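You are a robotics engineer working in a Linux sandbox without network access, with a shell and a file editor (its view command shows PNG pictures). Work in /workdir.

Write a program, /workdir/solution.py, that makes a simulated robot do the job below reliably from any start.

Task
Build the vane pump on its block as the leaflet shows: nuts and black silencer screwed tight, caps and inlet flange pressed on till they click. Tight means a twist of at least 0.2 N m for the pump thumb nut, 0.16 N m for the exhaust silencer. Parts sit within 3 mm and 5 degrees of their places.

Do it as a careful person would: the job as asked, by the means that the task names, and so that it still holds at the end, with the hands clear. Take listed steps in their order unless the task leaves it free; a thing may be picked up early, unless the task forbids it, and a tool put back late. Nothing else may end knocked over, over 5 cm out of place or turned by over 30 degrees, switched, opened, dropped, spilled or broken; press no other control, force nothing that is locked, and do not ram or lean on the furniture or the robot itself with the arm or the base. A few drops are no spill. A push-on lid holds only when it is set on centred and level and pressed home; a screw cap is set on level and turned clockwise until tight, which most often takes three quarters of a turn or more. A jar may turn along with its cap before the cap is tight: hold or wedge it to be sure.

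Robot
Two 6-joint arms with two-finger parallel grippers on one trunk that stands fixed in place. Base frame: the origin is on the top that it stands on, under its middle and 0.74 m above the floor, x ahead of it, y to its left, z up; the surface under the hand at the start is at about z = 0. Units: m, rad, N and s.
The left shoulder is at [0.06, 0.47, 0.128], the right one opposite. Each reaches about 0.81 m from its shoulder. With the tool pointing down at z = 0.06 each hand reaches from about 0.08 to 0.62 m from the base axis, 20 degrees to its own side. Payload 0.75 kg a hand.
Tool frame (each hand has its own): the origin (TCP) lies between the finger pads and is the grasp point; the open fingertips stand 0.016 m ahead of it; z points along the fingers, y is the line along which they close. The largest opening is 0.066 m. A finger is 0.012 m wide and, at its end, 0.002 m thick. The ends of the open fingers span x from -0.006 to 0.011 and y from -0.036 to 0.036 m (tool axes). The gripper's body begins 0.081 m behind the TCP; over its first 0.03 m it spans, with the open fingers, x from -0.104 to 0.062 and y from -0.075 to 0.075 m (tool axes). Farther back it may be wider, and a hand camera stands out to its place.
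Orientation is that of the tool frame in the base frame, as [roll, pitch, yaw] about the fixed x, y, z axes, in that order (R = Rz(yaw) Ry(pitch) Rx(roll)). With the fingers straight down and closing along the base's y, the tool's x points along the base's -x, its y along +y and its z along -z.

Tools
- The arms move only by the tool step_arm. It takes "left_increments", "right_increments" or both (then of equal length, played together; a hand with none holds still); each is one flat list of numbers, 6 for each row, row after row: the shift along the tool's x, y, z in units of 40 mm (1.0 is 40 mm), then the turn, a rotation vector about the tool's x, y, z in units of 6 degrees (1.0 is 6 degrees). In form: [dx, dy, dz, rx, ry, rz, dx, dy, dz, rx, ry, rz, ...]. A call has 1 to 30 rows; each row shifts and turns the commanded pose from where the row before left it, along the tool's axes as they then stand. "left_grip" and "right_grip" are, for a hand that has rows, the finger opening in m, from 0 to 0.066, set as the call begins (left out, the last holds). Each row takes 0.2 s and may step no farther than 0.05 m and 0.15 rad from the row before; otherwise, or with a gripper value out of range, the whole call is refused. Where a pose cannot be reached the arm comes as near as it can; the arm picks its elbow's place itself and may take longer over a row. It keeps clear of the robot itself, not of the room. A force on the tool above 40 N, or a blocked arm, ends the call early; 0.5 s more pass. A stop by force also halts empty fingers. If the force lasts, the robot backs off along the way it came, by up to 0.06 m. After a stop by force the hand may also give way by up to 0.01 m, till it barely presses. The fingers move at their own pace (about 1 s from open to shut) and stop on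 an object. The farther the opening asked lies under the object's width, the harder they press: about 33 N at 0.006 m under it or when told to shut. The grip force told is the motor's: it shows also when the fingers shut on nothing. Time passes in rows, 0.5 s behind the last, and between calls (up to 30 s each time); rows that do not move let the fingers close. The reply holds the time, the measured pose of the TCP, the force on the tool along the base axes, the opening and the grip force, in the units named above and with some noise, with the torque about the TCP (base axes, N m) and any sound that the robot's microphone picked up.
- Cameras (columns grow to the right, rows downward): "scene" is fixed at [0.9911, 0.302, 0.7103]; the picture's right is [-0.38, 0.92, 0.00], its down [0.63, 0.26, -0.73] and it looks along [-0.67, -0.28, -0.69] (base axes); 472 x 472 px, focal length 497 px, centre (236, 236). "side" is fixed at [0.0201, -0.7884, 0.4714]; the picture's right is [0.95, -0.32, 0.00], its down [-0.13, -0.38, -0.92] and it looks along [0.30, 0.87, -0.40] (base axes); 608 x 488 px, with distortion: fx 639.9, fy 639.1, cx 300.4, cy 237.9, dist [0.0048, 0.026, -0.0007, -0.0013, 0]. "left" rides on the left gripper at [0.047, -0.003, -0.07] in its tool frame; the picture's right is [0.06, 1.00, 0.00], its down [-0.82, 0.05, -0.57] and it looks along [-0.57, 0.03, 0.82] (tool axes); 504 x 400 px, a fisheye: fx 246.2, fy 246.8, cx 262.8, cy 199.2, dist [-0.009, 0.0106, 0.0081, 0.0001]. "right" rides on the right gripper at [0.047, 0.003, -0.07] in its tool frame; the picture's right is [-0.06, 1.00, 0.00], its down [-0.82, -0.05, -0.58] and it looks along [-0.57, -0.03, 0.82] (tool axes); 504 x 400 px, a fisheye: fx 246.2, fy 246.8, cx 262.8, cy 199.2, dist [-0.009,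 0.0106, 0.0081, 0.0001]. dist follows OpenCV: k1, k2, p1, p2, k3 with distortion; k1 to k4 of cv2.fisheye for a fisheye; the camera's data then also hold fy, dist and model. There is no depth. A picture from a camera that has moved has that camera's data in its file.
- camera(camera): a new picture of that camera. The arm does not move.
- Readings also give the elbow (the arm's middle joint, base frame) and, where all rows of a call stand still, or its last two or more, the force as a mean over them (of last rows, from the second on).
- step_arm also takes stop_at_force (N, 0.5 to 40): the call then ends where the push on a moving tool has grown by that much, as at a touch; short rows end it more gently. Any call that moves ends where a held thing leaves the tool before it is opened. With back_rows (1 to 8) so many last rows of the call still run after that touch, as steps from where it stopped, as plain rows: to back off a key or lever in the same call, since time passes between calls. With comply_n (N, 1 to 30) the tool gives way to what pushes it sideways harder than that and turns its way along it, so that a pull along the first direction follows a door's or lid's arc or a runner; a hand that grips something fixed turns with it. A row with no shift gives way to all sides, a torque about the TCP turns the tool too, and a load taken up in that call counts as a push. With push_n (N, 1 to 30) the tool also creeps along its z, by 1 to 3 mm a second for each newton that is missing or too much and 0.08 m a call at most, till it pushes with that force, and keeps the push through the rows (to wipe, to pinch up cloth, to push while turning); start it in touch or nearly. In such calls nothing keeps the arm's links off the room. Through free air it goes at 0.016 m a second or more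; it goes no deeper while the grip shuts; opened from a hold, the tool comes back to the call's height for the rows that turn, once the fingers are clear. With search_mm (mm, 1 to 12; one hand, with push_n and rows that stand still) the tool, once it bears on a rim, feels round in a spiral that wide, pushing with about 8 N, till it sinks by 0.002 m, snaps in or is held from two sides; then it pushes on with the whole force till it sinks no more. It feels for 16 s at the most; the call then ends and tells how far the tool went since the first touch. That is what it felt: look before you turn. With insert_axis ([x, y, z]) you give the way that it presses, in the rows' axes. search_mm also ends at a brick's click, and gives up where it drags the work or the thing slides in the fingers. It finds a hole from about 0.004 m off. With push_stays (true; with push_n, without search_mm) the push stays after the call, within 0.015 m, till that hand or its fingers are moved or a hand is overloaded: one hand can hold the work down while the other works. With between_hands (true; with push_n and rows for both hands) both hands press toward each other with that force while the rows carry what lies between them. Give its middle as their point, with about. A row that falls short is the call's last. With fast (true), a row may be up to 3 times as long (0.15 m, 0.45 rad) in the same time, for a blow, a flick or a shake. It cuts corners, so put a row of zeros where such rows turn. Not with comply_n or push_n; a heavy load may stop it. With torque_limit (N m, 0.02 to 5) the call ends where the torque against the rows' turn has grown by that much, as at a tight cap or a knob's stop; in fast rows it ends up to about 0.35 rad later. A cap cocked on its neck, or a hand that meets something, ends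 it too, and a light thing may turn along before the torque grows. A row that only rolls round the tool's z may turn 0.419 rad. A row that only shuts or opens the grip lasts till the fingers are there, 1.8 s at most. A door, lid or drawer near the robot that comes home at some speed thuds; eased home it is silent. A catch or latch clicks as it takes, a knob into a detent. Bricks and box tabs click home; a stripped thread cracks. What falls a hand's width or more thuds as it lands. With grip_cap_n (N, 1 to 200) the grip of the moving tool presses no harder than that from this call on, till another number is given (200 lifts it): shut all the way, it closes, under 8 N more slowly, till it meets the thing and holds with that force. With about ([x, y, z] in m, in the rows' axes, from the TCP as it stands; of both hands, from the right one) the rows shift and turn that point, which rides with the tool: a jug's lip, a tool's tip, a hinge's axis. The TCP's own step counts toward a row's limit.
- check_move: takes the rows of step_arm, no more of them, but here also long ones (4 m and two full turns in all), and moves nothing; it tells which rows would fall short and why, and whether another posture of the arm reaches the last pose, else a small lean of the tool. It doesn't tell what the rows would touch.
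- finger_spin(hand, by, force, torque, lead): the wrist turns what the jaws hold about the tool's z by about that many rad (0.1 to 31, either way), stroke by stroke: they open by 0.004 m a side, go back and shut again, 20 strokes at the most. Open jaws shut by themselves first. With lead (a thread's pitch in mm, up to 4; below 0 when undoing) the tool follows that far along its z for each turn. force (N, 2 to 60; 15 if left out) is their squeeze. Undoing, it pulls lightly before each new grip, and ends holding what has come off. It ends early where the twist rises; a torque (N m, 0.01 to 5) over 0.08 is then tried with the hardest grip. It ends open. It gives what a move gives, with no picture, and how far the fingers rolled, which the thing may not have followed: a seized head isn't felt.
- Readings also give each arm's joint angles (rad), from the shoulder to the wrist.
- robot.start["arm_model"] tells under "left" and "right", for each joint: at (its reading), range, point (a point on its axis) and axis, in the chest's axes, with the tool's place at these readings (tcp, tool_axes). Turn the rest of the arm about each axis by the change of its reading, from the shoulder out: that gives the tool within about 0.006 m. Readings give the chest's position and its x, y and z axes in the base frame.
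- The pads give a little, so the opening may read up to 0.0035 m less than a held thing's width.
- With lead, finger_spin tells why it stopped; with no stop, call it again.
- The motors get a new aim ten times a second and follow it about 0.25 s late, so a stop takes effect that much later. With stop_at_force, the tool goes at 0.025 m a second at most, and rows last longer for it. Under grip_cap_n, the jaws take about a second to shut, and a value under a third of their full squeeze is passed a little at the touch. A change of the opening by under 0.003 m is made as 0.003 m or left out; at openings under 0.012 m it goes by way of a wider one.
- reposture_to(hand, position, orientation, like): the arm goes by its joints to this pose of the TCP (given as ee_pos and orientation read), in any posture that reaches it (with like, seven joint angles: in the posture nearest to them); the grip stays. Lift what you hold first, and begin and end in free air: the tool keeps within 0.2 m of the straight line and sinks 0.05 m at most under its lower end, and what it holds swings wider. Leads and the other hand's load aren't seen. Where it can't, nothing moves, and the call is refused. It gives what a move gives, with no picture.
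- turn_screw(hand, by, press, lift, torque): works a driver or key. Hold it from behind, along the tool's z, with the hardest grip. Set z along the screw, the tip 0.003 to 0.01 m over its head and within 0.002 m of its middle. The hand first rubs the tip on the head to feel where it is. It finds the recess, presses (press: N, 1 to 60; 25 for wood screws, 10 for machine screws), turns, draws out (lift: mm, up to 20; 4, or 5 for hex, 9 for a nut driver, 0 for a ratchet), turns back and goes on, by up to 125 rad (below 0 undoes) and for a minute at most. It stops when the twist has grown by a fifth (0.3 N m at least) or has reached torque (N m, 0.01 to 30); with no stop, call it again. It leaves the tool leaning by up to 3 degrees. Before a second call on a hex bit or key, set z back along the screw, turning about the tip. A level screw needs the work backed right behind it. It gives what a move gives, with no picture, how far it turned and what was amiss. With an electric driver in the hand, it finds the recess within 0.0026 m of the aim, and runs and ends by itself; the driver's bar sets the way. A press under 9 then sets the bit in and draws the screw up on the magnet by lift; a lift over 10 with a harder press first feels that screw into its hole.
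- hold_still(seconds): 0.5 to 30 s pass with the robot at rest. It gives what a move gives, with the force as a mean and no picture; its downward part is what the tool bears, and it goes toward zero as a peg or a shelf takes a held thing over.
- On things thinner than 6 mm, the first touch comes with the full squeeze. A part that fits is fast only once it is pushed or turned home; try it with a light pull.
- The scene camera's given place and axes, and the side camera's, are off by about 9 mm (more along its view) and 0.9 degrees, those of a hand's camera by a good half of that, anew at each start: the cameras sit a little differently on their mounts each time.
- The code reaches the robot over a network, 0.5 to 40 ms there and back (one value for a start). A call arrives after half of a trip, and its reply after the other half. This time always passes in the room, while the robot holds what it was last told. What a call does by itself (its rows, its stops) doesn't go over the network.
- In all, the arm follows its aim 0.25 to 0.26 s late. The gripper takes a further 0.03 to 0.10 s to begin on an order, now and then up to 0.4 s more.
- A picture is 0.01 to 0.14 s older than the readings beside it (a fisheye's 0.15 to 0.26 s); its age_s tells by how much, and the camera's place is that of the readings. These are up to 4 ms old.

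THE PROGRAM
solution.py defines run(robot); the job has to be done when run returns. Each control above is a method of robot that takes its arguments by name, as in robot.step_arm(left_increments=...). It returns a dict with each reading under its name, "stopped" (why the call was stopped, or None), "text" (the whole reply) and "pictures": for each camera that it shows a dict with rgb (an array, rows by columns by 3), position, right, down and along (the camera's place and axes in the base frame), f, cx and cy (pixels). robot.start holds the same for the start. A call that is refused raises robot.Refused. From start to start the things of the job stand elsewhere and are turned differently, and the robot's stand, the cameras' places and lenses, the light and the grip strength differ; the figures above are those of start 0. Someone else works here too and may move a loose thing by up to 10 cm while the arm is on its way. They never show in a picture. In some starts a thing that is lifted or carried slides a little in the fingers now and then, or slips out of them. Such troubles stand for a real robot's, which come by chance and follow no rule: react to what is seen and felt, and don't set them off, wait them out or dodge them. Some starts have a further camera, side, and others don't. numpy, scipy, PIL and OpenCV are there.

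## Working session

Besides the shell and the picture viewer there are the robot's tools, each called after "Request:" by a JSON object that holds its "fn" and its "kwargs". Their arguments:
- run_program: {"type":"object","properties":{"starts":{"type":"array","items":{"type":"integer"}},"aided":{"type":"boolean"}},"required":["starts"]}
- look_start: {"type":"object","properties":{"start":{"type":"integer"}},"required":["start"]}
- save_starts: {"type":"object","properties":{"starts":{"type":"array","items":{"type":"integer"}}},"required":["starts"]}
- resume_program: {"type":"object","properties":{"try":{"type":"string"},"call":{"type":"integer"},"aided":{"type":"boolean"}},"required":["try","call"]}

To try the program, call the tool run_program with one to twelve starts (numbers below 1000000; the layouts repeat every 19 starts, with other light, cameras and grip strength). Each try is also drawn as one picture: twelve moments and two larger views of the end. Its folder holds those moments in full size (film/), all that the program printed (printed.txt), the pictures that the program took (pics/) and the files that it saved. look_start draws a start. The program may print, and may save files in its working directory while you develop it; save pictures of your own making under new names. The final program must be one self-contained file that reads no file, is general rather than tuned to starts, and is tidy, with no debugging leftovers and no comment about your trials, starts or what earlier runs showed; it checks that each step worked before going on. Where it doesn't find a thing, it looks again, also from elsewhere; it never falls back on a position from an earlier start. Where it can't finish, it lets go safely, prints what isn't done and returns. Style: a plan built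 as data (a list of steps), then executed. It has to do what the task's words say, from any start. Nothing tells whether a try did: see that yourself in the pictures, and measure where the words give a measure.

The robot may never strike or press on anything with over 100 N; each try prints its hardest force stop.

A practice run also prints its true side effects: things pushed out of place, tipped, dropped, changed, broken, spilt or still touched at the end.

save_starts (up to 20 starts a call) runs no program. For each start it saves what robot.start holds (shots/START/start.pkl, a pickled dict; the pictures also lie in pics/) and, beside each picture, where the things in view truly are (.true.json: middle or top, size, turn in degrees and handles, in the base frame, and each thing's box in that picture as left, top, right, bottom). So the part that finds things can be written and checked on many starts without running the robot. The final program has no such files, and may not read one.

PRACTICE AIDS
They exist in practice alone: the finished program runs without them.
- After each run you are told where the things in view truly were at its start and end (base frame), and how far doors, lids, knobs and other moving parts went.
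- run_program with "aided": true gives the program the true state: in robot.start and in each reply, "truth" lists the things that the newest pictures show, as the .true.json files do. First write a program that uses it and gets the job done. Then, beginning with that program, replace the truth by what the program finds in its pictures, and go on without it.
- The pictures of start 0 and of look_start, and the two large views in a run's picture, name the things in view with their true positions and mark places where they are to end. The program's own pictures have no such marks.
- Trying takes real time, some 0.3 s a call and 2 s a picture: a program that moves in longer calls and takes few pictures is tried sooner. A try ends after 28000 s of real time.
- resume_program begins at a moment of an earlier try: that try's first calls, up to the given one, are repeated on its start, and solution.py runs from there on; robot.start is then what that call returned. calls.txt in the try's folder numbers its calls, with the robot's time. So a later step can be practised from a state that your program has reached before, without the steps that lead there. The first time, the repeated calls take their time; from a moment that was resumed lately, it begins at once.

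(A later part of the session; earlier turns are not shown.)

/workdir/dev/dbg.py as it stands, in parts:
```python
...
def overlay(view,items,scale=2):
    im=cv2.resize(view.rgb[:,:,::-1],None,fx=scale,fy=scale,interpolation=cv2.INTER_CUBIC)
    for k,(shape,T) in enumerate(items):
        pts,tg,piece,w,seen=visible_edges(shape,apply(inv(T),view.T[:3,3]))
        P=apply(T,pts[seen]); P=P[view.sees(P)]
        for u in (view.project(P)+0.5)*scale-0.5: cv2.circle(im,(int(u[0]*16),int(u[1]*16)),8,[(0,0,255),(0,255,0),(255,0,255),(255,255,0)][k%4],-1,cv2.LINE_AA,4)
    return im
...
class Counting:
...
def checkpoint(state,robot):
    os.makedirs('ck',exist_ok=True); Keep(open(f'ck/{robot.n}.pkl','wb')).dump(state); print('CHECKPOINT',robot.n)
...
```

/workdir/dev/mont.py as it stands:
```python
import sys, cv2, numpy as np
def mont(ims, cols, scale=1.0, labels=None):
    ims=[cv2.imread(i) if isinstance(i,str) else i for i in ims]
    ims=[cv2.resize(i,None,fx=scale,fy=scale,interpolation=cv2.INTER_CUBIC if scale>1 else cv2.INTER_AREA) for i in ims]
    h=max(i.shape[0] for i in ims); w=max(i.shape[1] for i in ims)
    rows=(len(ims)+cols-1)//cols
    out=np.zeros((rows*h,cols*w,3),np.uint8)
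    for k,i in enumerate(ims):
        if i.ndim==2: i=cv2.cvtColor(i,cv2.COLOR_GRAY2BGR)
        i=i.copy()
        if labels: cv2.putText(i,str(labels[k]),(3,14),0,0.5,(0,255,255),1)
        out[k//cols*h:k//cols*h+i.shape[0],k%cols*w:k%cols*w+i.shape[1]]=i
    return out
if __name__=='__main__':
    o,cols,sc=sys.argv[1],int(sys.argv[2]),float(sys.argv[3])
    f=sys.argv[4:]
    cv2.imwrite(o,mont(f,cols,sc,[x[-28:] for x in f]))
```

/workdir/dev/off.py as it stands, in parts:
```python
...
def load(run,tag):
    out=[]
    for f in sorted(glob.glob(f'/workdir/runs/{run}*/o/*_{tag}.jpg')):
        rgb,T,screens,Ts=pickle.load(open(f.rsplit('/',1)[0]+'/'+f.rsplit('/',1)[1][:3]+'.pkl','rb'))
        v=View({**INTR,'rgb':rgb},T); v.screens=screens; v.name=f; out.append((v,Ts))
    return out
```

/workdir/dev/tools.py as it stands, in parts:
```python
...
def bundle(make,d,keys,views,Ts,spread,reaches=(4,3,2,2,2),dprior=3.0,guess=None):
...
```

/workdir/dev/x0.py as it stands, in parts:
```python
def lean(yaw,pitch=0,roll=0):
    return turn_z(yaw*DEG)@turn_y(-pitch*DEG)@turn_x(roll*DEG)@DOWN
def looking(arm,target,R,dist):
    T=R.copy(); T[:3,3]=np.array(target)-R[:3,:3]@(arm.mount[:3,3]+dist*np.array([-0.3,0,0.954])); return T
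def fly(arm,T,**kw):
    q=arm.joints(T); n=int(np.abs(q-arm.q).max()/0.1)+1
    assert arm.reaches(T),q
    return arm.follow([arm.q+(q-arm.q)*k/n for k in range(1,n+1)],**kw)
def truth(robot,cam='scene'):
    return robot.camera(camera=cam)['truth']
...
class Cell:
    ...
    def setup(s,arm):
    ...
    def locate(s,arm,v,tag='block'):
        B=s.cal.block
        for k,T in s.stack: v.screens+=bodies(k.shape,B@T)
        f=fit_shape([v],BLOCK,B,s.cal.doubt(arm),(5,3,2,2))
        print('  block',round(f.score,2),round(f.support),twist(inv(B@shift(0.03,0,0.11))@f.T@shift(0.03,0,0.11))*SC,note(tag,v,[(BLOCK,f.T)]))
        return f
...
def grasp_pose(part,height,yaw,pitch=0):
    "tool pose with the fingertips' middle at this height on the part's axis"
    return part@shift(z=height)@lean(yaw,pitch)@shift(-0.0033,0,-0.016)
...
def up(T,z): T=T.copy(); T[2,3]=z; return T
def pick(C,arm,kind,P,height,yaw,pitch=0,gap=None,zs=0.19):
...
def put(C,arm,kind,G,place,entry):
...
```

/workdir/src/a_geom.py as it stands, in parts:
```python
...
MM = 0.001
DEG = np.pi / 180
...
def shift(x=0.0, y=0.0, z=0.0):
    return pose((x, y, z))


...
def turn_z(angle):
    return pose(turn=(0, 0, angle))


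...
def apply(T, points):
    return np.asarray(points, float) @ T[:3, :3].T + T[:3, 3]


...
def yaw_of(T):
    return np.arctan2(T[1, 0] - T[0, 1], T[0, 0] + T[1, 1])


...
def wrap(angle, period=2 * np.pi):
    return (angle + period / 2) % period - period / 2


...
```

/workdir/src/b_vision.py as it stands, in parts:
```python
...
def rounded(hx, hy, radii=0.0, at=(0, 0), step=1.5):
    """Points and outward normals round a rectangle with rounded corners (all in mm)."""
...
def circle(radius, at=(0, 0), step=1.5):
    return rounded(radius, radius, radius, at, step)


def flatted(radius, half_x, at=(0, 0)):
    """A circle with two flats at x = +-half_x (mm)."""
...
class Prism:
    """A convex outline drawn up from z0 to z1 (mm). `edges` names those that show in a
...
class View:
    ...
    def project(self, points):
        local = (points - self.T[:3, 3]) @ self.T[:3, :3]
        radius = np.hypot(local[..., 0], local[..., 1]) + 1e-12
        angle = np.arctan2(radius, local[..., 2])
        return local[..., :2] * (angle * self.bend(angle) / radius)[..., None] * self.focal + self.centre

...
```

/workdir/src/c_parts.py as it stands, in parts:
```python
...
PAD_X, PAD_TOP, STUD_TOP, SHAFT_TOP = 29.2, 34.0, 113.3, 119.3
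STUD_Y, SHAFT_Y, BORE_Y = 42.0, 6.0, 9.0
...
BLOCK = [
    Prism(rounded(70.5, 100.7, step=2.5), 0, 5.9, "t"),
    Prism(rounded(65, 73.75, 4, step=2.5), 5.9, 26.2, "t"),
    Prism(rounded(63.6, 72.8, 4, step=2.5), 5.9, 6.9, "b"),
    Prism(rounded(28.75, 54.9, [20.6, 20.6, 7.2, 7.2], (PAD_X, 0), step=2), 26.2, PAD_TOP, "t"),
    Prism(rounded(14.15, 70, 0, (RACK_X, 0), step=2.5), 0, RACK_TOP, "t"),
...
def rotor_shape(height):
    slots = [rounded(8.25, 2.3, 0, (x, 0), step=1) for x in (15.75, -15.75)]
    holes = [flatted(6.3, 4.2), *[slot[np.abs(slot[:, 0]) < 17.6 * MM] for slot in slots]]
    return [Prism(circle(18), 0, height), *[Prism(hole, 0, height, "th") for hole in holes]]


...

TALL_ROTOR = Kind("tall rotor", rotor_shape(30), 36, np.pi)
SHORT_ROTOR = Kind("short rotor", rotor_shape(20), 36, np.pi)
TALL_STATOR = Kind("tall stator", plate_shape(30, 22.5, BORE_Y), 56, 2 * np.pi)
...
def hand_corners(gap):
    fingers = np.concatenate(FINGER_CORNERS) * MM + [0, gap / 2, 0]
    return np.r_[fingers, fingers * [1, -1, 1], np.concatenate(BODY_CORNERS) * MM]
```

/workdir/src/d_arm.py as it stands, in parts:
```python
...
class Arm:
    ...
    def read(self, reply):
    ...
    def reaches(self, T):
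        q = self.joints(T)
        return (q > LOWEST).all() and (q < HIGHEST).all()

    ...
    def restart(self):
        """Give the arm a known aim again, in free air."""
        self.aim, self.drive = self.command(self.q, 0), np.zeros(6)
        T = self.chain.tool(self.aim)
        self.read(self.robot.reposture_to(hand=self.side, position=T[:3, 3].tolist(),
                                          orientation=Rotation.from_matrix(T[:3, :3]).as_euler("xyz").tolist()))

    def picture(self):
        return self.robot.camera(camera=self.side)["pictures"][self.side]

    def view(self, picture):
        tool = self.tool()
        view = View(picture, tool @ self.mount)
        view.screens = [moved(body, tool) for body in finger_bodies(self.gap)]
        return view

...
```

```bash
cd /workdir; cat dev/dbg.py dev/x0.py dev/x1.py dev/build.py
```

```text
import pickle,time,os
np.set_printoptions(precision=2,suppress=True,linewidth=170)
SC=np.array([1000,1000,1000,57.3,57.3,57.3])
COUNT=[0]
def overlay(view,items,scale=2):
    im=cv2.resize(view.rgb[:,:,::-1],None,fx=scale,fy=scale,interpolation=cv2.INTER_CUBIC)
    for k,(shape,T) in enumerate(items):
        pts,tg,piece,w,seen=visible_edges(shape,apply(inv(T),view.T[:3,3]))
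        P=apply(T,pts[seen]); P=P[view.sees(P)]
        for u in (view.project(P)+0.5)*scale-0.5: cv2.circle(im,(int(u[0]*16),int(u[1]*16)),8,[(0,0,255),(0,255,0),(255,0,255),(255,255,0)][k%4],-1,cv2.LINE_AA,4)
    return im
def note(tag,view,items=()):
    COUNT[0]+=1; os.makedirs('o',exist_ok=True)
    cv2.imwrite(f'o/{COUNT[0]:03d}_{tag.replace(" ","_")}.jpg',overlay(view,items),[1,88])
    pickle.dump((view.rgb,view.T,view.screens,[T for _,T in items]),open(f'o/{COUNT[0]:03d}.pkl','wb'))
    return COUNT[0]
class Counting:
    def __init__(s,robot): s.r=robot; s.n=0; s.start=robot.start; s.Refused=robot.Refused
    def __getattr__(s,name):
        if name.startswith('__'): raise AttributeError(name)
        f=getattr(s.r,name)
        def call(*a,**k):
            s.n+=1; return f(*a,**k)
        return call
class Keep(pickle.Pickler):
    def persistent_id(s,o):
        if isinstance(o,Counting): return ('robot',)
        if isinstance(o,type) and globals().get(o.__name__) is o: return ('global',o.__name__)
        if isinstance(o,Kind):
            for k,v in globals().items():
                if v is o: return ('global',k)
def checkpoint(state,robot):
    os.makedirs('ck',exist_ok=True); Keep(open(f'ck/{robot.n}.pkl','wb')).dump(state); print('CHECKPOINT',robot.n)
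def restore(robot,run,n):
    import glob
    class Load(pickle.Unpickler):
        def persistent_load(s,p): return robot if p[0]=='robot' else globals()[p[1]]
    robot.n=n
    return Load(open(glob.glob(f'/workdir/runs/{run}*/ck/{n}.pkl')[0],'rb')).load()


def lean(yaw,pitch=0,roll=0):
    return turn_z(yaw*DEG)@turn_y(-pitch*DEG)@turn_x(roll*DEG)@DOWN
def looking(arm,target,R,dist):
    T=R.copy(); T[:3,3]=np.array(target)-R[:3,:3]@(arm.mount[:3,3]+dist*np.array([-0.3,0,0.954])); return T
def fly(arm,T,**kw):
    q=arm.joints(T); n=int(np.abs(q-arm.q).max()/0.1)+1
    assert arm.reaches(T),q
    return arm.follow([arm.q+(q-arm.q)*k/n for k in range(1,n+1)],**kw)
def truth(robot,cam='scene'):
    return robot.camera(camera=cam)['truth']
def tell(robot,name,cam='scene'):
    for t in truth(robot,cam):
        if name in t['name']: print('   TRUTH',t)
class Cell:
    def __init__(s,robot,rack):
        s.robot=robot
        s.arms=[Arm(robot,side) for side in ('left','right')]; s.L,s.R=s.arms
        s.cal=Calibration(s.arms,shift(rack[0]-RACK_X*MM,rack[1])); s.cal.solve(1); s.stack=[]
    def setup(s,arm):
        arm.restart()
        print('mount',arm.find_mount([s.robot.start['pictures'][arm.side]]),twist(inv(MOUNTS[arm.side])@arm.mount)*SC)
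        sg=-arm.chain.sign; c=apply(s.cal.block,[0,0,0.03]); first=True
        for yaw,pitch,dist in [(-45,10,0.23),(0,0,0.23),(45,10,0.23),(45,-10,0.23),(0,30,0.26),(-45,35,0.26),(-90,20,0.24),(-90,0,0.22),(-135,10,0.23),(-170,-10,0.25)]:
            T=looking(arm,c,lean(sg*yaw,pitch),dist)
            if not arm.reaches(T) or T[2,3]<0.16: print('skip',yaw,pitch); continue
            fly(arm,T); v=arm.view(arm.picture()); B=s.cal.block; cov=s.cal.doubt(arm)
            rng=np.random.default_rng(0); fs=[]
            for k in range(20 if first else 4):
                w=rng.multivariate_normal(np.zeros(6),np.diag([.01]*3+[.03]*3)**2 if first else cov)*0.6*(k>0)
                fs.append(fit_shape([v],BLOCK,B,cov,(12,6,3,2),start=B@pose(w[:3],w[3:])))
            f=max(fs,key=lambda f:f.support); first=False
            print('cal',yaw,pitch,round(f.score,2),twist(inv(B)@f.T)*SC,'pos err',twist(inv(T)@arm.tool())*SC,note('cal',v,[(BLOCK,f.T)]))
            if f.score>0.45: s.cal.add(arm,v,f); s.cal.solve()
        print(arm.errors[:6]*57.3,arm.errors[6:]*1000,twist(s.cal.block)*SC)
    def locate(s,arm,v,tag='block'):
        B=s.cal.block
        for k,T in s.stack: v.screens+=bodies(k.shape,B@T)
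        f=fit_shape([v],BLOCK,B,s.cal.doubt(arm),(5,3,2,2))
        print('  block',round(f.score,2),round(f.support),twist(inv(B@shift(0.03,0,0.11))@f.T@shift(0.03,0,0.11))*SC,note(tag,v,[(BLOCK,f.T)]))
        return f
    def find(s,arm,kind,T0,spread=(.006,.006,.003,.01,.01,.05),n=10):
        v=arm.view(arm.picture()); rng=np.random.default_rng(0); fs=[]
        for k in range(n):
            w=rng.normal(size=6)*spread*0.7*(k>0)
            fs.append(fit_shape([v],kind.shape,T0,spread,(12,6,3,2),start=T0@pose(w[:3],w[3:])))
        f=max(fs,key=lambda f:f.support)
        print('  find',kind.name,round(f.score,2),twist(inv(T0)@f.T)*SC,note('find',v,[(kind.shape,f.T)]))
        return f.T
    def inhand(s,arm,kind,G,pic=None):
        v=arm.view(pic or arm.picture()); tool=arm.tool()
        f=fit_shape([v],kind.shape,tool@G,(.002,.002,.002,.04,.04,.04),(10,6,3,2,2))
        print('  inhand',round(f.score,2),twist(inv(tool@G)@f.T)*SC,note('inhand',v,[(kind.shape,f.T)]))
        return inv(tool)@f.T
def settle(arm,T,tol=0.0004,tries=6,about=np.eye(4)):
    for k in range(tries):
        arm.move(T); e=twist(inv(T@about)@arm.tool()@about)
        print('    settle',e*SC)
        if norm(e[:2])<tol and abs(e[2])<2*tol: break
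def grasp_pose(part,height,yaw,pitch=0):
    "tool pose with the fingertips' middle at this height on the part's axis"
    return part@shift(z=height)@lean(yaw,pitch)@shift(-0.0033,0,-0.016)
def level(T): return shift(*T[:3,3])@turn_z(yaw_of(T))
def up(T,z): T=T.copy(); T[2,3]=z; return T
def pick(C,arm,kind,P,height,yaw,pitch=0,gap=None,zs=0.19):
    gap=gap or min(kind.width+0.016,0.066)
    fly(arm,up(grasp_pose(P,height,yaw,pitch),zs),grip=0.066)
    arm.move(grasp_pose(P,kind.height+0.05,yaw,pitch),step=0.03)
    P=level(C.find(arm,kind,P))
    arm.move(grasp_pose(P,kind.height+0.012,yaw,pitch),grip=gap)
    P=level(C.find(arm,kind,P,n=2,spread=(.002,.002,.002,.01,.01,.02)))
    settle(arm,grasp_pose(P,height,yaw,pitch),tol=0.001,tries=3)
    G=inv(arm.tool())@P
    arm.grip(0.0); arm.grip(0.0); print('gap',arm.gap,arm.squeeze)
    T=arm.tool(); arm.move(shift(z=0.03)@T); print('  lift err',twist(inv(shift(z=0.03)@T)@arm.tool())*SC,'sag',arm.sag*1000)
    G=C.inhand(arm,kind,G)
    arm.move(up(T,zs),step=0.03); print('  lift err',twist(inv(up(T,zs))@arm.tool())*SC,'sag',arm.sag*1000)
    return C.inhand(arm,kind,G)
def sight(C,arm,kind,G):
    pic=arm.picture(); G=C.inhand(arm,kind,G,pic); v=arm.view(pic); v.screens+=bodies(kind.shape,arm.tool()@G)
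    f=C.locate(arm,v)
    return G,f.T
def put(C,arm,kind,G,place,entry):
    "place: in block frame"
    B=C.cal.block
    at=lambda z:B@up(place,z)
    fly(arm,at(entry+0.012)@inv(G))
    G,B=sight(C,arm,kind,G)
    settle(arm,at(entry+0.003)@inv(G),tol=0.0007,tries=4,about=G)
    G,B=sight(C,arm,kind,G)
    print('  hover',twist(inv(place)@inv(B)@arm.tool()@G)*SC)
    z=entry+0.003
    while z>place[2,3]:
        z=max(z-(0.004 if z>entry-0.015 else 0.012),place[2,3]-0.001)
        arm.move(at(z)@inv(G),relax=False,step=0.004)
        e=twist(inv(at(z))@arm.tool()@G); print('  z',round(z*1000),e*SC,arm.force)
        if e[2]>0.006: print('STUCK'); break
    G,B=sight(C,arm,kind,G); print('  end',twist(inv(place)@inv(B)@arm.tool()@G)*SC)
    arm.send([arm.command(arm.q,0)]); arm.grip(min(kind.width+0.01,0.066)); arm.sag*=0
    tell(C.robot,kind.name,arm.side)
    arm.move(up(arm.tool(),0.17))
    C.stack.append((kind,place))
def run(robot):
    robot=Counting(robot)
    C=Cell(robot,(0.24,0.05)); L,R=C.arms
    R.restart(); fly(R,shift(0.25,-0.35,0.25)@lean(30))
    C.setup(L)
    G=pick(C,L,TALL_ROTOR,shift(0.231,0.293)@turn_z((-158+90)*DEG),0.015,-90)
    put(C,L,TALL_ROTOR,G,shift(PAD_X*MM,SHAFT_Y*MM,PAD_TOP*MM),SHAFT_TOP*MM)
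    def orbit(tag,c,views):
        for yaw,pitch,dist in views:
            T=looking(L,apply(C.cal.block,c),lean(yaw,pitch),dist)
            if not L.reaches(T) or apply(T,hand_corners(0.066))[:,2].min()<0.128: print('skip',yaw,pitch); continue
            fly(L,T,grip=0.066); v=L.view(L.picture()); C.locate(L,v,tag)
    V=[(-90,-10,0.165),(-90,20,0.2),(-45,0,0.175),(-45,30,0.22),(0,0,0.175),(0,25,0.21),(-135,10,0.18),(-170,-10,0.18),(45,0,0.18)]
    orbit('orbA',[0.029,0,0.06],V)
    fly(L,shift(0.25,0.1,0.2)@lean(-90))
    G=pick(C,L,TALL_STATOR,shift(0.141,0.097)@turn_z((-82+90)*DEG),0.015,-90)
    put(C,L,TALL_STATOR,G,shift(PAD_X*MM,0,PAD_TOP*MM),STUD_TOP*MM)
    orbit('orbB',[0.029,0,0.06],V)
    fly(L,shift(0.25,0.1,0.2)@lean(-90))
    checkpoint(C,robot)
import sys,glob,re
files=sys.argv[1].split(',')
out=''
for f in files:
    f=f if '/' in f else glob.glob(f'/workdir/src/{f}_*.py')[0]
    out+=open(f).read()
if len(sys.argv)>2:
    out=''.join(l for l in out.splitlines(True) if not l.rstrip().endswith('#DEV'))
open('/workdir/solution.py','w').write(out)
compile(out,'solution.py','exec')
print(len(out.splitlines()),'lines')
```

```bash
cd /workdir; cat dev/off.py dev/tools.py dev/p3.py dev/so.py dev/show.py; ls shots shots/0 shots/0/pics; cat shots/0/pics/*scene*.true.json | head -c 6000
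```

```text
import glob
for f in sorted(glob.glob('/workdir/src/[a-d]_*.py'))+['/workdir/dev/tools.py']: exec(open(f).read())
SC=np.array([1000,1000,1000,57.3,57.3,57.3])
INTR=dict(f=246.2,fy=246.8,cx=262.8,cy=199.2,dist=[-0.009,0.0106,0.0081,0.0001])
def load(run,tag):
    out=[]
    for f in sorted(glob.glob(f'/workdir/runs/{run}*/o/*_{tag}.jpg')):
        rgb,T,screens,Ts=pickle.load(open(f.rsplit('/',1)[0]+'/'+f.rsplit('/',1)[1][:3]+'.pkl','rb'))
        v=View({**INTR,'rgb':rgb},T); v.screens=screens; v.name=f; out.append((v,Ts))
    return out
import pickle,sys,glob
sys.path.insert(0,'/workdir/dev')
from mont import mont
np.set_printoptions(precision=3,suppress=True,linewidth=170)
def given(pic):
    T=np.eye(4); T[:3,:3]=Rotation.from_matrix(np.array([pic['right'],pic['down'],pic['along']]).T).as_matrix(); T[:3,3]=pic['position']; return T
def readT(r,s):
    T=np.eye(4); T[:3,:3]=Rotation.from_euler('xyz',r[s+'_orientation']).as_matrix(); T[:3,3]=r[s+'_ee_pos']; return T
def overlay(view,items,scale=3,crop=None,pad=15):
    im=cv2.resize(view.rgb[:,:,::-1],None,fx=scale,fy=scale,interpolation=cv2.INTER_CUBIC); allp=[]
    for k,(shape,T) in enumerate(items):
        pts,tg,piece,w,seen=visible_edges(shape,apply(inv(T),view.T[:3,3]))
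        P=apply(T,pts[seen]); P=P[view.sees(P)]
        uv=view.project(P); allp.append(uv)
        for u in (uv+0.5)*scale-0.5: cv2.circle(im,(int(u[0]*16),int(u[1]*16)),10,[(0,0,255),(0,255,0),(255,0,255),(255,255,0)][k%4],-1,cv2.LINE_AA,4)
    if crop=='auto':
        a=np.concatenate(allp)
        if len(a)==0: return im
        lo=np.maximum(a.min(0)-pad,0).astype(int); hi=(a.max(0)+pad).astype(int); crop=(*lo,*hi)
    if crop: im=im[crop[1]*scale:crop[3]*scale,crop[0]*scale:crop[2]*scale]
    return im
def pics(run): return [l for l in pickle.load(open(f'/workdir/runs/{run}/log.pkl','rb')) if l[0]=='pic']
class DView(View):
    "offline view: fingers masked by darkness"
    def __init__(s,pic,T):
        super().__init__(pic,T)
        d=(cv2.GaussianBlur(s.rgb.max(2),(0,0),1)<0.45*np.percentile(s.rgb.max(2),70)).astype(np.uint8)
        d=cv2.morphologyEx(d,cv2.MORPH_OPEN,np.ones((5,5),np.uint8))
        n,lab,st,_=cv2.connectedComponentsWithStats(d)
        big=np.isin(lab,[i for i in range(1,n) if st[i,4]>7000]).astype(np.uint8)
        s.mask=cv2.dilate(big,np.ones((11,11),np.uint8))
    def sees(s,pts,margin=1.5*MM):
        ok=super().sees(pts,margin); uv=s.project(pts[ok]).astype(int); ok[ok]=s.mask[uv[:,1],uv[:,0]]==0
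        return ok
def bundle(make,d,keys,views,Ts,spread,reaches=(4,3,2,2,2),dprior=3.0,guess=None):
    d=dict(d); Ts=list(Ts); nk=len(keys); guess=guess or list(Ts)
    for reach in reaches:
        shape=make(d); alts=[make({**d,k:d[k]+1e-4}) for k in keys]
        data=[]
        for v,T in zip(views,Ts):
            e=Edges(v,shape,T,reach+1); eye=apply(inv(T),v.T[:3,3])
            if not e.count: data.append(None); continue
            cols=[]
            for a in alts:
                pts=np.concatenate([r[0] for pr in a for r in pr.lines(eye)])
                n0=sum(len(r[0]) for pr in shape for r in pr.lines(eye)) if not cols else n0
                if len(pts)!=n0: cols.append(np.zeros(len(e.index))); continue
                cols.append(np.clip(((v.project(apply(T,pts[e.index]))-e.pixels)*e.normals).sum(1)/1e-4,-20,20))
            data.append((np.c_[e.mean(np.array(cols).T),e.rates],e.weight,*e.peaks()))
        x=np.zeros(nk+6*len(views))
        for width in np.geomspace(0.6*reach,max(0.2*reach,0.5),8):
            H=np.diag(np.r_[np.full(nk,dprior**-2.),np.tile(np.array(spread)**-2.,len(views))]); b=np.zeros(len(x)); rs=[]
            for i,D in enumerate(data):
                if D is None: continue
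                J,w,place,credit=D; ix=np.r_[:nk,nk+6*i:nk+6*i+6]
                b[ix[nk:]]-=twist(inv(guess[i])@Ts[i])*np.array(spread)**-2.
                r=place-(J@x[ix])[:,None]; m=credit*np.exp(-0.5*(r/width)**2)
                bel=w[:,None]*m*credit/(m.sum(1,keepdims=True)+0.1)/(0.4+width)**2
                H[np.ix_(ix,ix)]+=(J.T*bel.sum(1))@J; b[ix]+=J.T@(bel*place).sum(1); rs.append((m.max(1)*w).sum()/w.sum())
            x=np.linalg.solve(H,b)
        for k,dx in zip(keys,x): d[k]+=dx
        Ts=[T@pose(x[nk+6*i:][:3],x[nk+6*i+3:][:3]) for i,T in enumerate(Ts)]
    sd=np.sqrt(np.diag(np.linalg.inv(H)))[:nk]
    print(' '.join(f'{k}={d[k]:.2f}({s:.2f})' for k,s in zip(keys,sd))); print('scores',np.round(rs,2))
    return d,Ts
def multistart(v,shape,T0,spread,n=12,rng=np.random.default_rng(0),reaches=(10,6,3,2)):
    fs=[]
    for k in range(n):
        w=rng.normal(size=6)*np.array(spread)*0.6*(k>0)
        fs.append(fit_shape([v],shape,T0,spread,reaches,start=T0@pose(w[:3],w[3:])))
    return max(fs,key=lambda f:f.support)
exec(open('/workdir/dev/off.py').read())
D=load('011','orbA'); V=[v for v,_ in D]; Ts=[t[0] for _,t in D]
for v in V: v.screens=v.screens[:4]
def make(d):
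    g=type('D',(),d); c=(PAD_X+g.ox,SHAFT_Y+g.oy)
    S=[p for k,p in enumerate(BLOCK) if k not in(5,6)]
    S+=[Prism(flatted(g.shr,g.shf,(PAD_X,6)),g.top,g.shz,'s'),Prism(flatted(g.shr2,g.shf2,(PAD_X,6)),g.shz,g.shz2,'t')]
    S+=[Prism(circle(g.r,c),34,g.top,'tbs',3)]
    for s in (1,-1):
        o=rounded((24-g.si)/2,g.sw,0,(s*(24+g.si)/2,0),step=1); o=o[np.abs(o[:,0])<0.0176]+[c[0]*MM,c[1]*MM,0,0]
        S.append(Prism(o,34,g.top,'th',3))
    return S
d=dict(ox=0,oy=0,r=18.1,top=64,si=7.5,sw=2.3,shr=5.9,shf=3.9,shz=112,shr2=4,shf2=2.7,shz2=119.3)
d,Ts=bundle(make,d,[k for k in d if k!='shz'],V,Ts,[.02]*3+[.1]*3,reaches=(3,3,2,2,2))
ims=[]
for v,T in zip(V,Ts):
    c=v.project(apply(T,[0.029,0,0.075])).astype(int); ims.append(overlay(v,[(make(d),T)],4,(max(c[0]-55,0),max(c[1]-70,0),c[0]+55,c[1]+70)))
cv2.imwrite('v/a.png',mont(ims,4,1))
import cv2,sys,glob
sys.path.insert(0,'/workdir/dev')
from mont import mont
run,sel,cols,sc=sys.argv[1],sys.argv[2],int(sys.argv[3]),float(sys.argv[4])
run=glob.glob(f'/workdir/runs/{run}*')[0]
idx=eval(f'list(range(1000))[{sel}]') if ':' in sel else eval(f'[{sel}]')
crop=eval(sys.argv[5]) if len(sys.argv)>5 else None
fs=[f for i in idx for f in glob.glob(f'{run}/o/{i:03d}_*.jpg')]
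ims=[cv2.imread(f) for f in fs]
if crop: ims=[i[2*crop[1]:2*crop[3],2*crop[0]:2*crop[2]] for i in ims]
cv2.imwrite('/workdir/v/a.png',mont([i.copy() for i in ims],cols,sc,[f.split('/')[-1][:-4] for f in fs]))
import cv2,sys,pickle
sys.path.insert(0,'/workdir/dev')
from mont import mont
run,sel,cols,sc=sys.argv[1],sys.argv[2],int(sys.argv[3]),float(sys.argv[4])
P=[l for l in pickle.load(open(f'/workdir/runs/{run}/log.pkl','rb')) if l[0]=='pic']
idx=eval(f'list(range(len(P)))[{sel}]') if ':' in sel else eval(f'[{sel}]')
crop=eval(sys.argv[5]) if len(sys.argv)>5 else None
ims=[P[i][3]['rgb'][:,:,::-1] for i in idx]
if crop: ims=[i[crop[1]:crop[3],crop[0]:crop[2]] for i in ims]
cv2.imwrite('/workdir/v/a.png',mont([i.copy() for i in ims],cols,sc,[f'{i} {P[i][2]}' for i in idx]))
print(len(P))
shots:
0
1
10
11
12
13
14
15
16
17
18
2
3
4
5
6
7
8
9

shots/0:
pics
start.pkl

shots/0/pics:
000_left.json
000_left.png
000_left.true.json
000_right.json
000_right.png
000_right.true.json
000_scene.json
000_scene.png
000_scene.true.json
000_side.json
000_side.png
000_side.true.json
{"time_s": 0.0, "things": [{"name": "tall rotor", "centre": [0.231, 0.293, 0.015], "size": [0.036, 0.036, 0.03], "yaw": -158.0, "tilt": 0, "foot_top_z": [0.0, 0.03], "box": [368, 237, 390, 260]}, {"name": "tall stator", "centre": [0.141, 0.097, 0.015], "size": [0.108, 0.056, 0.03], "yaw": -82.0, "tilt": 0, "foot_top_z": [0.0, 0.03], "box": [271, 181, 323, 213]}, {"name": "dividing plate", "centre": [0.441, 0.218, 0.005], "size": [0.108, 0.056, 0.01], "yaw": 93.0, "tilt": 0, "foot_top_z": [0.0, 0.01], "box": [280, 299, 345, 341]}, {"name": "short rotor", "centre": [0.236, -0.108, 0.01], "size": [0.036, 0.036, 0.02], "yaw": -94.0, "tilt": 0, "foot_top_z": [0.0, 0.02], "box": [186, 192, 203, 210]}, {"name": "short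 stator", "centre": [0.48, -0.156, 0.01], "size": [0.108, 0.056, 0.02], "yaw": -164.0, "tilt": 0, "foot_top_z": [0.0, 0.02], "box": [93, 245, 137, 295]}, {"name": "end plate", "centre": [0.288, -0.252, 0.006], "size": [0.108, 0.056, 0.012], "yaw": 28.0, "tilt": 0, "foot_top_z": [0.0, 0.012], "box": [110, 182, 140, 218]}, {"name": "brown vane", "centre": [0.24, 0.104, 0.019], "size": [0.004, 0.013, 0.029], "yaw": -90.0, "tilt": 0, "foot_top_z": [0.004, 0.033], "box": [284, 217, 289, 230]}, {"name": "brown vane", "centre": [0.24, 0.068, 0.019], "size": [0.004, 0.013, 0.029], "yaw": -90.0, "tilt": 0, "foot_top_z": [0.004, 0.033], "box": [268, 213, 272, 226]}, {"name": "black vane", "centre": [0.24, 0.032, 0.014], "size": [0.004, 0.013, 0.019], "yaw": -90.0, "tilt": 0, "foot_top_z": [0.004, 0.023]}, {"name": "black vane", "centre": [0.24, -0.004, 0.014], "size": [0.004, 0.013, 0.019], "yaw": -90.0, "tilt": 0, "foot_top_z": [0.004, 0.023]}, {"name": "pump thumb nut", "centre": [0.388, -0.211, 0.009], "size": [0.026, 0.026, 0.018], "yaw": -166.0, "tilt": 0, "foot_top_z": [0.0, 0.018], "box": [110, 224, 123, 237]}, {"name": "pump thumb nut", "centre": [0.321, -0.16, 0.009], "size": [0.026, 0.026, 0.018], "yaw": -79.0, "tilt": 0, "foot_top_z": [0.0, 0.018], "box": [148, 211, 161, 224]}, {"name": "shaft cap", "centre": [0.41, -0.283, 0.009], "size": [0.022, 0.022, 0.017], "yaw": -96.0, "tilt": 0, "foot_top_z": [0.0, 0.017], "box": [75, 223, 87, 235]}, {"name": "inlet flange", "centre": [0.264, 0.212, 0.015], "size": [0.03, 0.03, 0.03], "yaw": 2.0, "tilt": 0, "foot_top_z": [0.0, 0.03], "box": [327, 237, 343, 257]}, {"name": "ballast cap", "centre": [0.643, 0.255, 0.009], "size": [0.02, 0.02, 0.018], "yaw": 42.0, "tilt": 0, "foot_top_z": [0.0, 0.018], "box": [289, 420, 304, 438]},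 {"name": "exhaust silencer", "centre": [0.521, -0.073, 0.016], "size": [0.032, 0.032, 0.04], "yaw": 153.0, "tilt": 90, "foot_top_z": [0.0, 0.032], "box": [128, 285, 154, 309]}]}
```

View /workdir/start0/pics/000_scene.png

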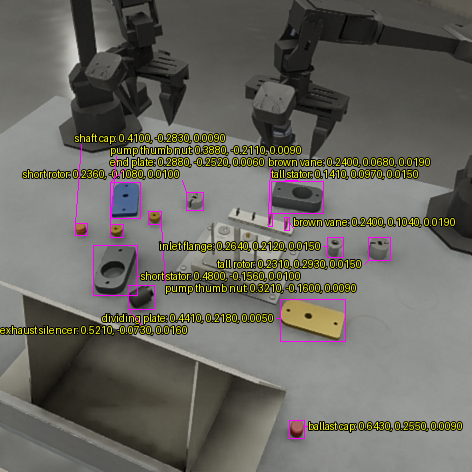

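```bash
cd /workdir; python3 - <<'E'
import re
s=open('src/c_parts.py').read()
s=s.replace("""    slots = [rounded(8.25, 2.3, 0, (x, 0), step=1) for x in (15.75, -15.75)]
    holes = [flatted(6.3, 4.2), *[slot[np.abs(slot[:, 0]) < 17.6 * MM] for slot in slots]]
    return [Prism(circle(18), 0, height),""","""    slots = [rounded(8, 2.38, 0, (x, 0), step=1) for x in (15.65, -15.65)]
    holes = [flatted(6.45, 4.35), *[slot[np.abs(slot[:, 0]) < 18.1 * MM] for slot in slots]]
    return [Prism(circle(18.5), 0, height),""")
s=s.replace('rotor_shape(30), 36,','rotor_shape(30), 37,').replace('rotor_shape(20), 36,','rotor_shape(20), 37,')
open('src/c_parts.py','w').write(s)
E
cat > dev/x2.py <<'E'
def where(robot,name,k=0):
    seen=[]
    for cam in ('scene','side','left','right'):
        try: seen=[t for t in truth(robot,cam) if t['name']==name]
        except robot.Refused: continue
        if len(seen)>k: break
    t=seen[k]; return shift(t['centre'][0],t['centre'][1])@turn_z((t['yaw']+90)*DEG)
def orbit(C,L,tag,c,views):
    for yaw,pitch,dist in views:
        T=looking(L,apply(C.cal.block,c),lean(yaw,pitch),dist)
        if not L.reaches(T) or apply(T,hand_corners(0.066))[:,2].min()<0.132: print('skip',yaw,pitch); continue
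        fly(L,T,grip=0.066); v=L.view(L.picture()); C.locate(L,v,tag)
VIEWS=[(-90,-10,0.165),(-90,20,0.2),(-45,0,0.175),(-45,30,0.22),(0,0,0.175),(0,25,0.21),(-135,10,0.18),(-170,-10,0.18),(45,0,0.18)]
def fetch(C,arm,kind,height,yaw,pitch=0,k=0):
    for _ in range(2):
        P=where(C.robot,kind.name,k)
        if kind.period==np.pi and abs(wrap(yaw_of(P)))>np.pi/2: P=P@turn_z(np.pi)
        fly(arm,up(grasp_pose(P,height,yaw,pitch),0.19),grip=0.066)
    return pick(C,arm,kind,P,height,yaw,pitch)
E
cat > dev/x3.py <<'E'
def run(robot):
    robot=Counting(robot)
    C=Cell(robot,(0.24,0.05)); L,R=C.arms
    R.restart(); fly(R,shift(0.25,-0.35,0.25)@lean(30))
    C.setup(L)
    G=fetch(C,L,TALL_ROTOR,0.015,-90)
    put(C,L,TALL_ROTOR,G,shift(PAD_X*MM,SHAFT_Y*MM,PAD_TOP*MM),SHAFT_TOP*MM)
    fly(L,shift(0.25,0.1,0.2)@lean(-90))
    G=fetch(C,L,TALL_STATOR,0.015,-90)
    put(C,L,TALL_STATOR,G,shift(PAD_X*MM,0,PAD_TOP*MM),STUD_TOP*MM)
    orbit(C,L,'orbB',[0.029,0,0.06],VIEWS)
    fly(L,shift(0.25,0.1,0.2)@lean(-90))
    checkpoint(C,robot)
E
python3 dev/build.py a,b,c,d,dev/dbg.py,dev/x0.py,dev/x2.py,dev/x3.py
```

```text
899 lines
```

Request:
{"fn": "run_program", "kwargs": {"starts": [0], "aided": true}}

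```text
start 0: the program ran to its end; ended at 185 s after 118 calls; force stops 0; side effects: none; picture: runs/012_start0/film.png
truly, at the start (base frame, m): tall rotor middle [0.231, 0.293, 0.015], turned -158.0 degrees; tall stator middle [0.141, 0.097, 0.015], turned -82.0 degrees; dividing plate middle [0.441, 0.218, 0.005], turned 93.0 degrees; short rotor middle [0.236, -0.108, 0.01], turned -94.0 degrees; short stator middle [0.48, -0.156, 0.01], turned -164.0 degrees; end plate middle [0.288, -0.252, 0.006], turned 28.0 degrees; brown vane middle [0.24, 0.104, 0.019], turned -90.0 degrees; brown vane middle [0.24, 0.068, 0.019], turned -90.0 degrees; black vane middle [0.24, 0.032, 0.014], turned -90.0 degrees; black vane middle [0.24, -0.004, 0.014], turned -90.0 degrees; pump thumb nut middle [0.388, -0.211, 0.009], turned -166.0 degrees; pump thumb nut middle [0.321, -0.16, 0.009], turned -79.0 degrees; shaft cap middle [0.41, -0.283, 0.009], turned -96.0 degrees; inlet flange middle [0.264, 0.212, 0.015], turned 2.0 degrees; ballast cap middle [0.643, 0.255, 0.009], turned 42.0 degrees; exhaust silencer middle [0.521, -0.073, 0.016], turned 153.0 degrees
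truly, at the end (base frame, m): tall rotor middle [0.39, 0.056, 0.049], turned -90.0 degrees; tall stator middle [0.39, 0.05, 0.049], turned -90.0 degrees; dividing plate middle [0.441, 0.218, 0.005], turned 93.0 degrees; short rotor middle [0.236, -0.108, 0.01], turned -94.0 degrees; short stator middle [0.48, -0.156, 0.01], turned -164.0 degrees; end plate middle [0.288, -0.252, 0.006], turned 28.0 degrees; brown vane middle [0.24, 0.104, 0.019], turned -90.0 degrees; brown vane middle [0.24, 0.068, 0.019], turned -90.0 degrees; black vane middle [0.24, 0.032, 0.014], turned -90.0 degrees; black vane middle [0.24, -0.004, 0.014], turned -90.0 degrees; pump thumb nut middle [0.388, -0.211, 0.009], turned -166.0 degrees; pump thumb nut middle [0.321, -0.16, 0.009], turned -79.0 degrees; shaft cap middle [0.41, -0.283, 0.009], turned -96.0 degrees; inlet flange middle [0.264, 0.212, 0.015], turned 2.0 degrees; ballast cap middle [0.643, 0.255, 0.009], turned 42.0 degrees; exhaust silencer middle [0.521, -0.073, 0.016], turned 153.0 degrees
aw': -90.0, 'tilt': 0, 'foot_top_z': [0.034, 0.064]}
  find tall stator 0.82 [7.18 0.   0.45 0.06 0.13 0.14] 21
  find tall stator 0.79 [-0.06 -0.28 -0.17 -0.03 -0.05  0.12] 22
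    settle [-0.14 -0.03 -0.6  -0.06 -0.13 -0.17]
gap 0.0556 32.9
  lift err [ 0.98  0.11  3.87 -0.04  0.58  0.13] sag [ 0.89  2.04  3.62  0.   -2.43  0.06]
  inhand 0.79 [-0.03 -0.37  0.13 -0.03 -0.15 -0.  ] 23
  lift err [ 0.34 -0.04  0.6  -0.01  0.34 -0.19] sag [ 0.89  2.95  3.05  0.   -0.98  0.06]
  inhand 0.88 [-0.11 -0.02  0.05  0.13  0.45 -0.02] 24
  inhand 0.83 [ 0.04 -0.08 -0.07 -0.11 -0.11  0.01] 25
  block 0.85 54 [ 0.07 -0.16  0.02 -0.06  0.02 -0.  ] 26
    settle [-0.91  0.9  -1.64  0.31  0.08  0.01]
    settle [-0.65  0.31  0.47  0.14 -0.05  0.01]
    settle [-0.03 -0.44  2.17  0.03 -0.11  0.02]
    settle [-0.24 -0.35 -1.83  0.03 -0.06  0.01]
  inhand 0.73 [-0.36  0.15  0.13 -0.19  1.26 -0.02] 27
  block 0.85 54 [ 0.08 -0.   -0.26 -0.03 -0.   -0.02] 28
  hover [-0.61 -0.37 80.88 -0.19  1.23  0.01]
  z 112 [ 0.28 -1.28 -0.39 -0.1  -0.21 -0.09] [ 21.4 -25.5   3.3]
  z 108 [-0.42 -1.09  1.51 -0.1  -0.2   0.08] [ 4.  -4.8 -5.4]
  z 104 [-0.69 -0.93  3.   -0.34 -0.05  0.19] [  9.1 -12.1  -2.9]
  z 100 [ 0.03 -0.43  2.   -0.34 -0.05  0.18] [ 4.6 -7.1  4.5]
  z 96 [ 0.06 -0.06 -0.92  0.17  0.1   0.06] [-1.5  3.5  0.2]
  z 84 [-0.1   0.3  -1.31  0.17  0.1  -0.07] [ 19.3 -24.3   0.5]
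  z 72 [ 0.39 -0.57  2.9  -0.11 -0.04 -0.09] [ 15.9 -19.6   2. ]
  z 60 [ 0.26  0.04 -1.8   0.18 -0.12 -0.01] [ 3.4 -3.9  3.7]
  z 48 [ 0.5   0.12 -1.62  0.17 -0.01  0.15] [ 3.3 -5.   3.3]
  z 36 [ 0.22  0.2  -0.83 -0.01 -0.01  0.25] [ 12.7 -16.   13.7]
  z 33 [ 0.24  0.01  2.37 -0.35 -0.04  0.24] [ 11.5 -14.6  16.1]
  inhand 0.66 [ 0.41  0.06 -0.1  -0.17 -1.33  0.04] 29
  block 0.6 62 [ 0.34  0.17  0.47 -0.12 -0.07  0.01] 30
  end [ 0.29  0.02  0.56 -0.43 -1.3   0.25]
   TRUTH {'name': 'tall stator', 'centre': [0.39, 0.05, 0.049], 'size': [0.108, 0.056, 0.03], 'yaw': -90.0, 'tilt': 0, 'foot_top_z': [0.034, 0.064]}
skip -90 -10
  block 0.71 135 [ 0.33 -0.78 -0.11 -0.06  0.11 -0.02] 31
  block 0.72 123 [ 0.26 -0.54  0.12 -0.1  -0.06 -0.13] 32
  block 0.71 132 [ 0.91 -0.15  0.3  -0.03 -0.16  0.  ] 33
  block 0.72 115 [ 0.03 -0.   -0.26 -0.03 -0.05 -0.03] 34
  block 0.72 132 [-0.12  0.56  0.11  0.05 -0.07  0.08] 35
  block 0.71 146 [-0.54  0.04 -0.11  0.14 -0.01  0.02] 36
  block 0.74 157 [ 0.33 -0.32 -0.23 -0.09 -0.09  0.02] 37
  block 0.76 136 [ 0.27  0.12  0.15 -0.07  0.07 -0.03] 38
CHECKPOINT 118
```

```bash
cd /workdir; python3 dev/so.py 012 31:39 4 0.8 "(100,20,400,300)"
```

```text
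(no output)
```

View /workdir/v/a.png

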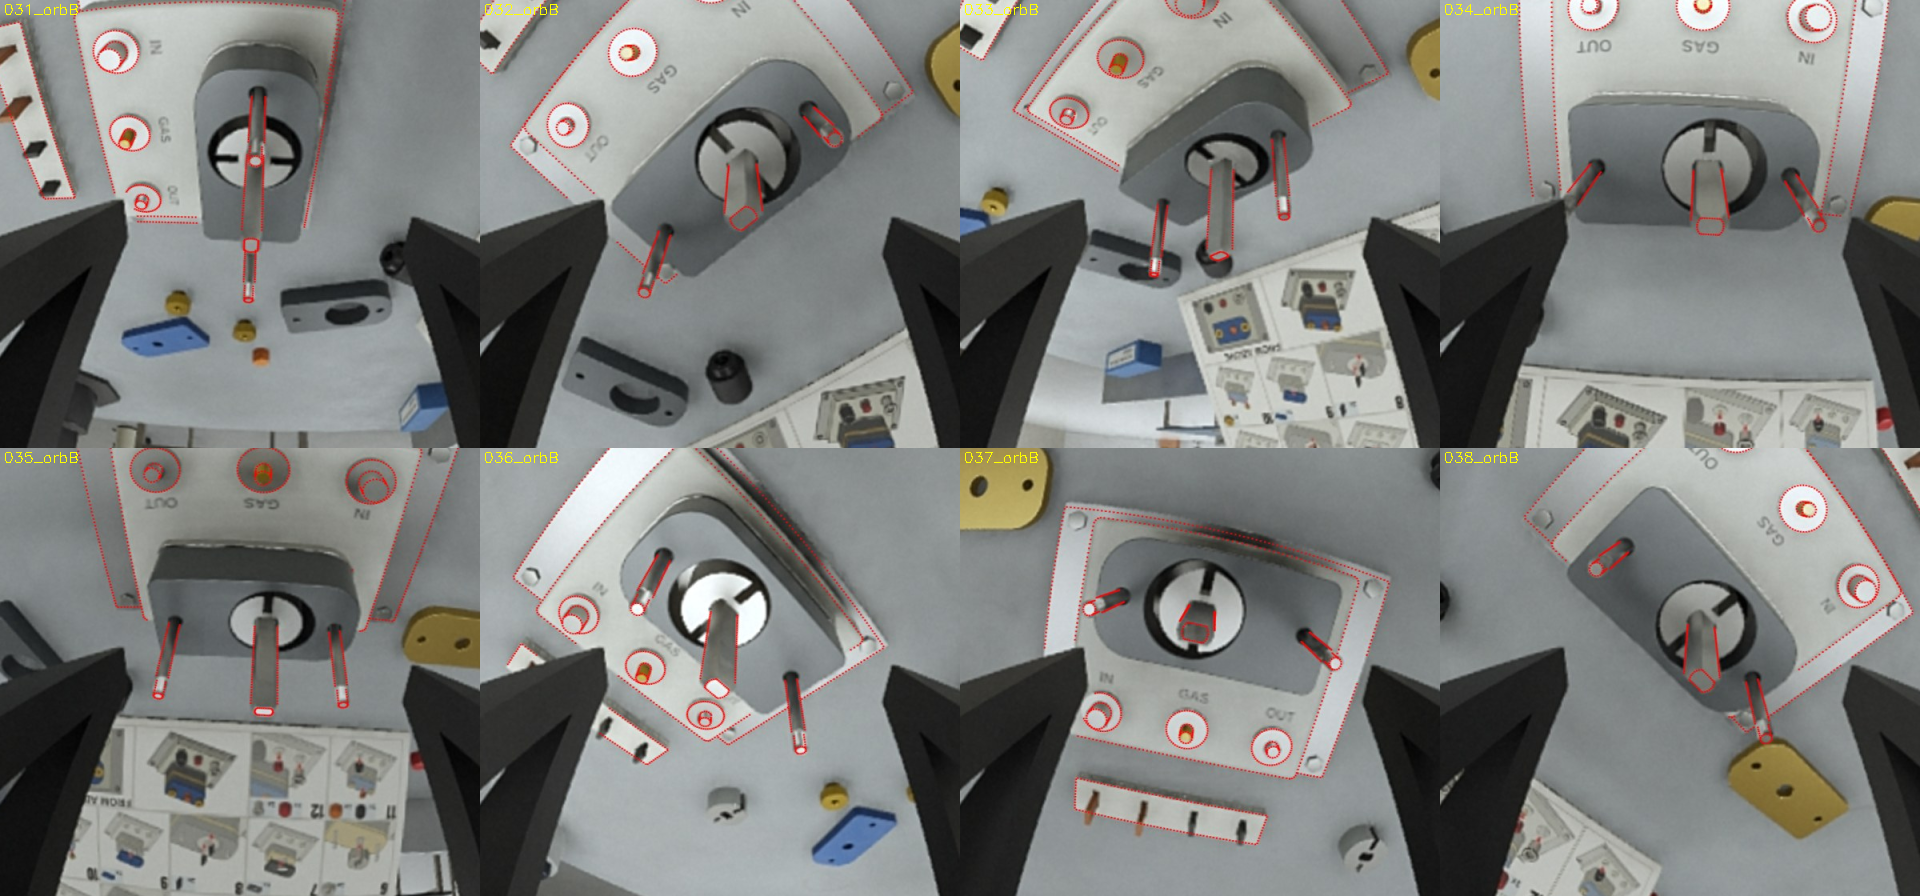

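```bash
cd /workdir; cat > dev/p4.py <<'E'
exec(open('/workdir/dev/off.py').read())
D=load('012','orbB'); V=[v for v,_ in D]; Ts=[t[0] for _,t in D]
for v in V: v.screens=v.screens[:4]
def make(d):
    g=type('D',(),d); c=(PAD_X+g.ox,SHAFT_Y+g.oy)
    S=[p for k,p in enumerate(BLOCK) if k not in(3,5,6,7,9)]
    S+=[Prism(flatted(g.shr,g.shf,(PAD_X,6)),g.top,g.shz,'s'),Prism(flatted(g.shr2,g.shf2,(PAD_X,6)),g.shz,g.shz2,'t')]
    S+=[Prism(circle(2.9,(PAD_X,y)),64,103.5,'s') for y in (42,-42)]
    S+=[Prism(circle(g.r,c),g.top,g.top,'th',3)]
    for s in (1,-1):
        o=rounded((24-g.si)/2,g.sw,0,(s*(24+g.si)/2,0),step=1); o=o[np.abs(o[:,0])<0.0176]+[c[0]*MM,c[1]*MM,0,0]
        S.append(Prism(o,34,g.top,'th',3))
    p=(PAD_X+g.px,g.py)
    S+=[Prism(rounded(g.hx,g.hy,[g.r1,g.r1,g.r2,g.r2],p),34,g.st,'ts',2),Prism(circle(g.bore,(p[0],p[1]+g.by)),34,g.st,'th',3)]
    S+=[Prism(circle(g.hole,(p[0],p[1]+y)),34,g.st,'th',3) for y in (42,-42)]
    return S
d=dict(ox=0,oy=0,r=18.5,top=64,si=7.65,sw=2.38,shr=5.9,shf=3.9,shz=116.5,shr2=4,shf2=2.7,shz2=119.3,px=0,py=0,hx=28,hy=54,r1=20,r2=6,st=64,bore=22.5,by=9,hole=3.6)
d,Ts=bundle(make,d,[k for k in d if k!='shz'],V,Ts,[.02]*3+[.1]*3,reaches=(3,3,2,2,2))
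ims=[]
for v,T in zip(V,Ts):
    c=v.project(apply(T,[0.029,0,0.07])).astype(int); ims.append(overlay(v,[(make(d),T)],4,(max(c[0]-60,0),max(c[1]-60,0),c[0]+60,c[1]+60)))
cv2.imwrite('v/a.png',mont(ims,4,1))
E
python3 dev/p4.py
```

```text
ox=-0.25(0.06) oy=0.08(0.06) r=18.67(0.04) top=64.00(3.00) si=7.62(0.15) sw=2.30(0.06) shr=6.01(0.08) shf=4.03(0.19) shr2=3.95(0.13) shf2=2.73(0.12) shz2=119.31(0.20) px=-0.32(0.05) py=0.15(0.07) hx=28.09(0.05) hy=54.01(0.08) r1=20.54(0.28) r2=6.62(0.38) st=64.12(0.10) bore=22.22(0.04) by=9.51(0.08) hole=3.88(0.07)
scores [0.73 0.73 0.77 0.77 0.78 0.72 0.75 0.76]
```

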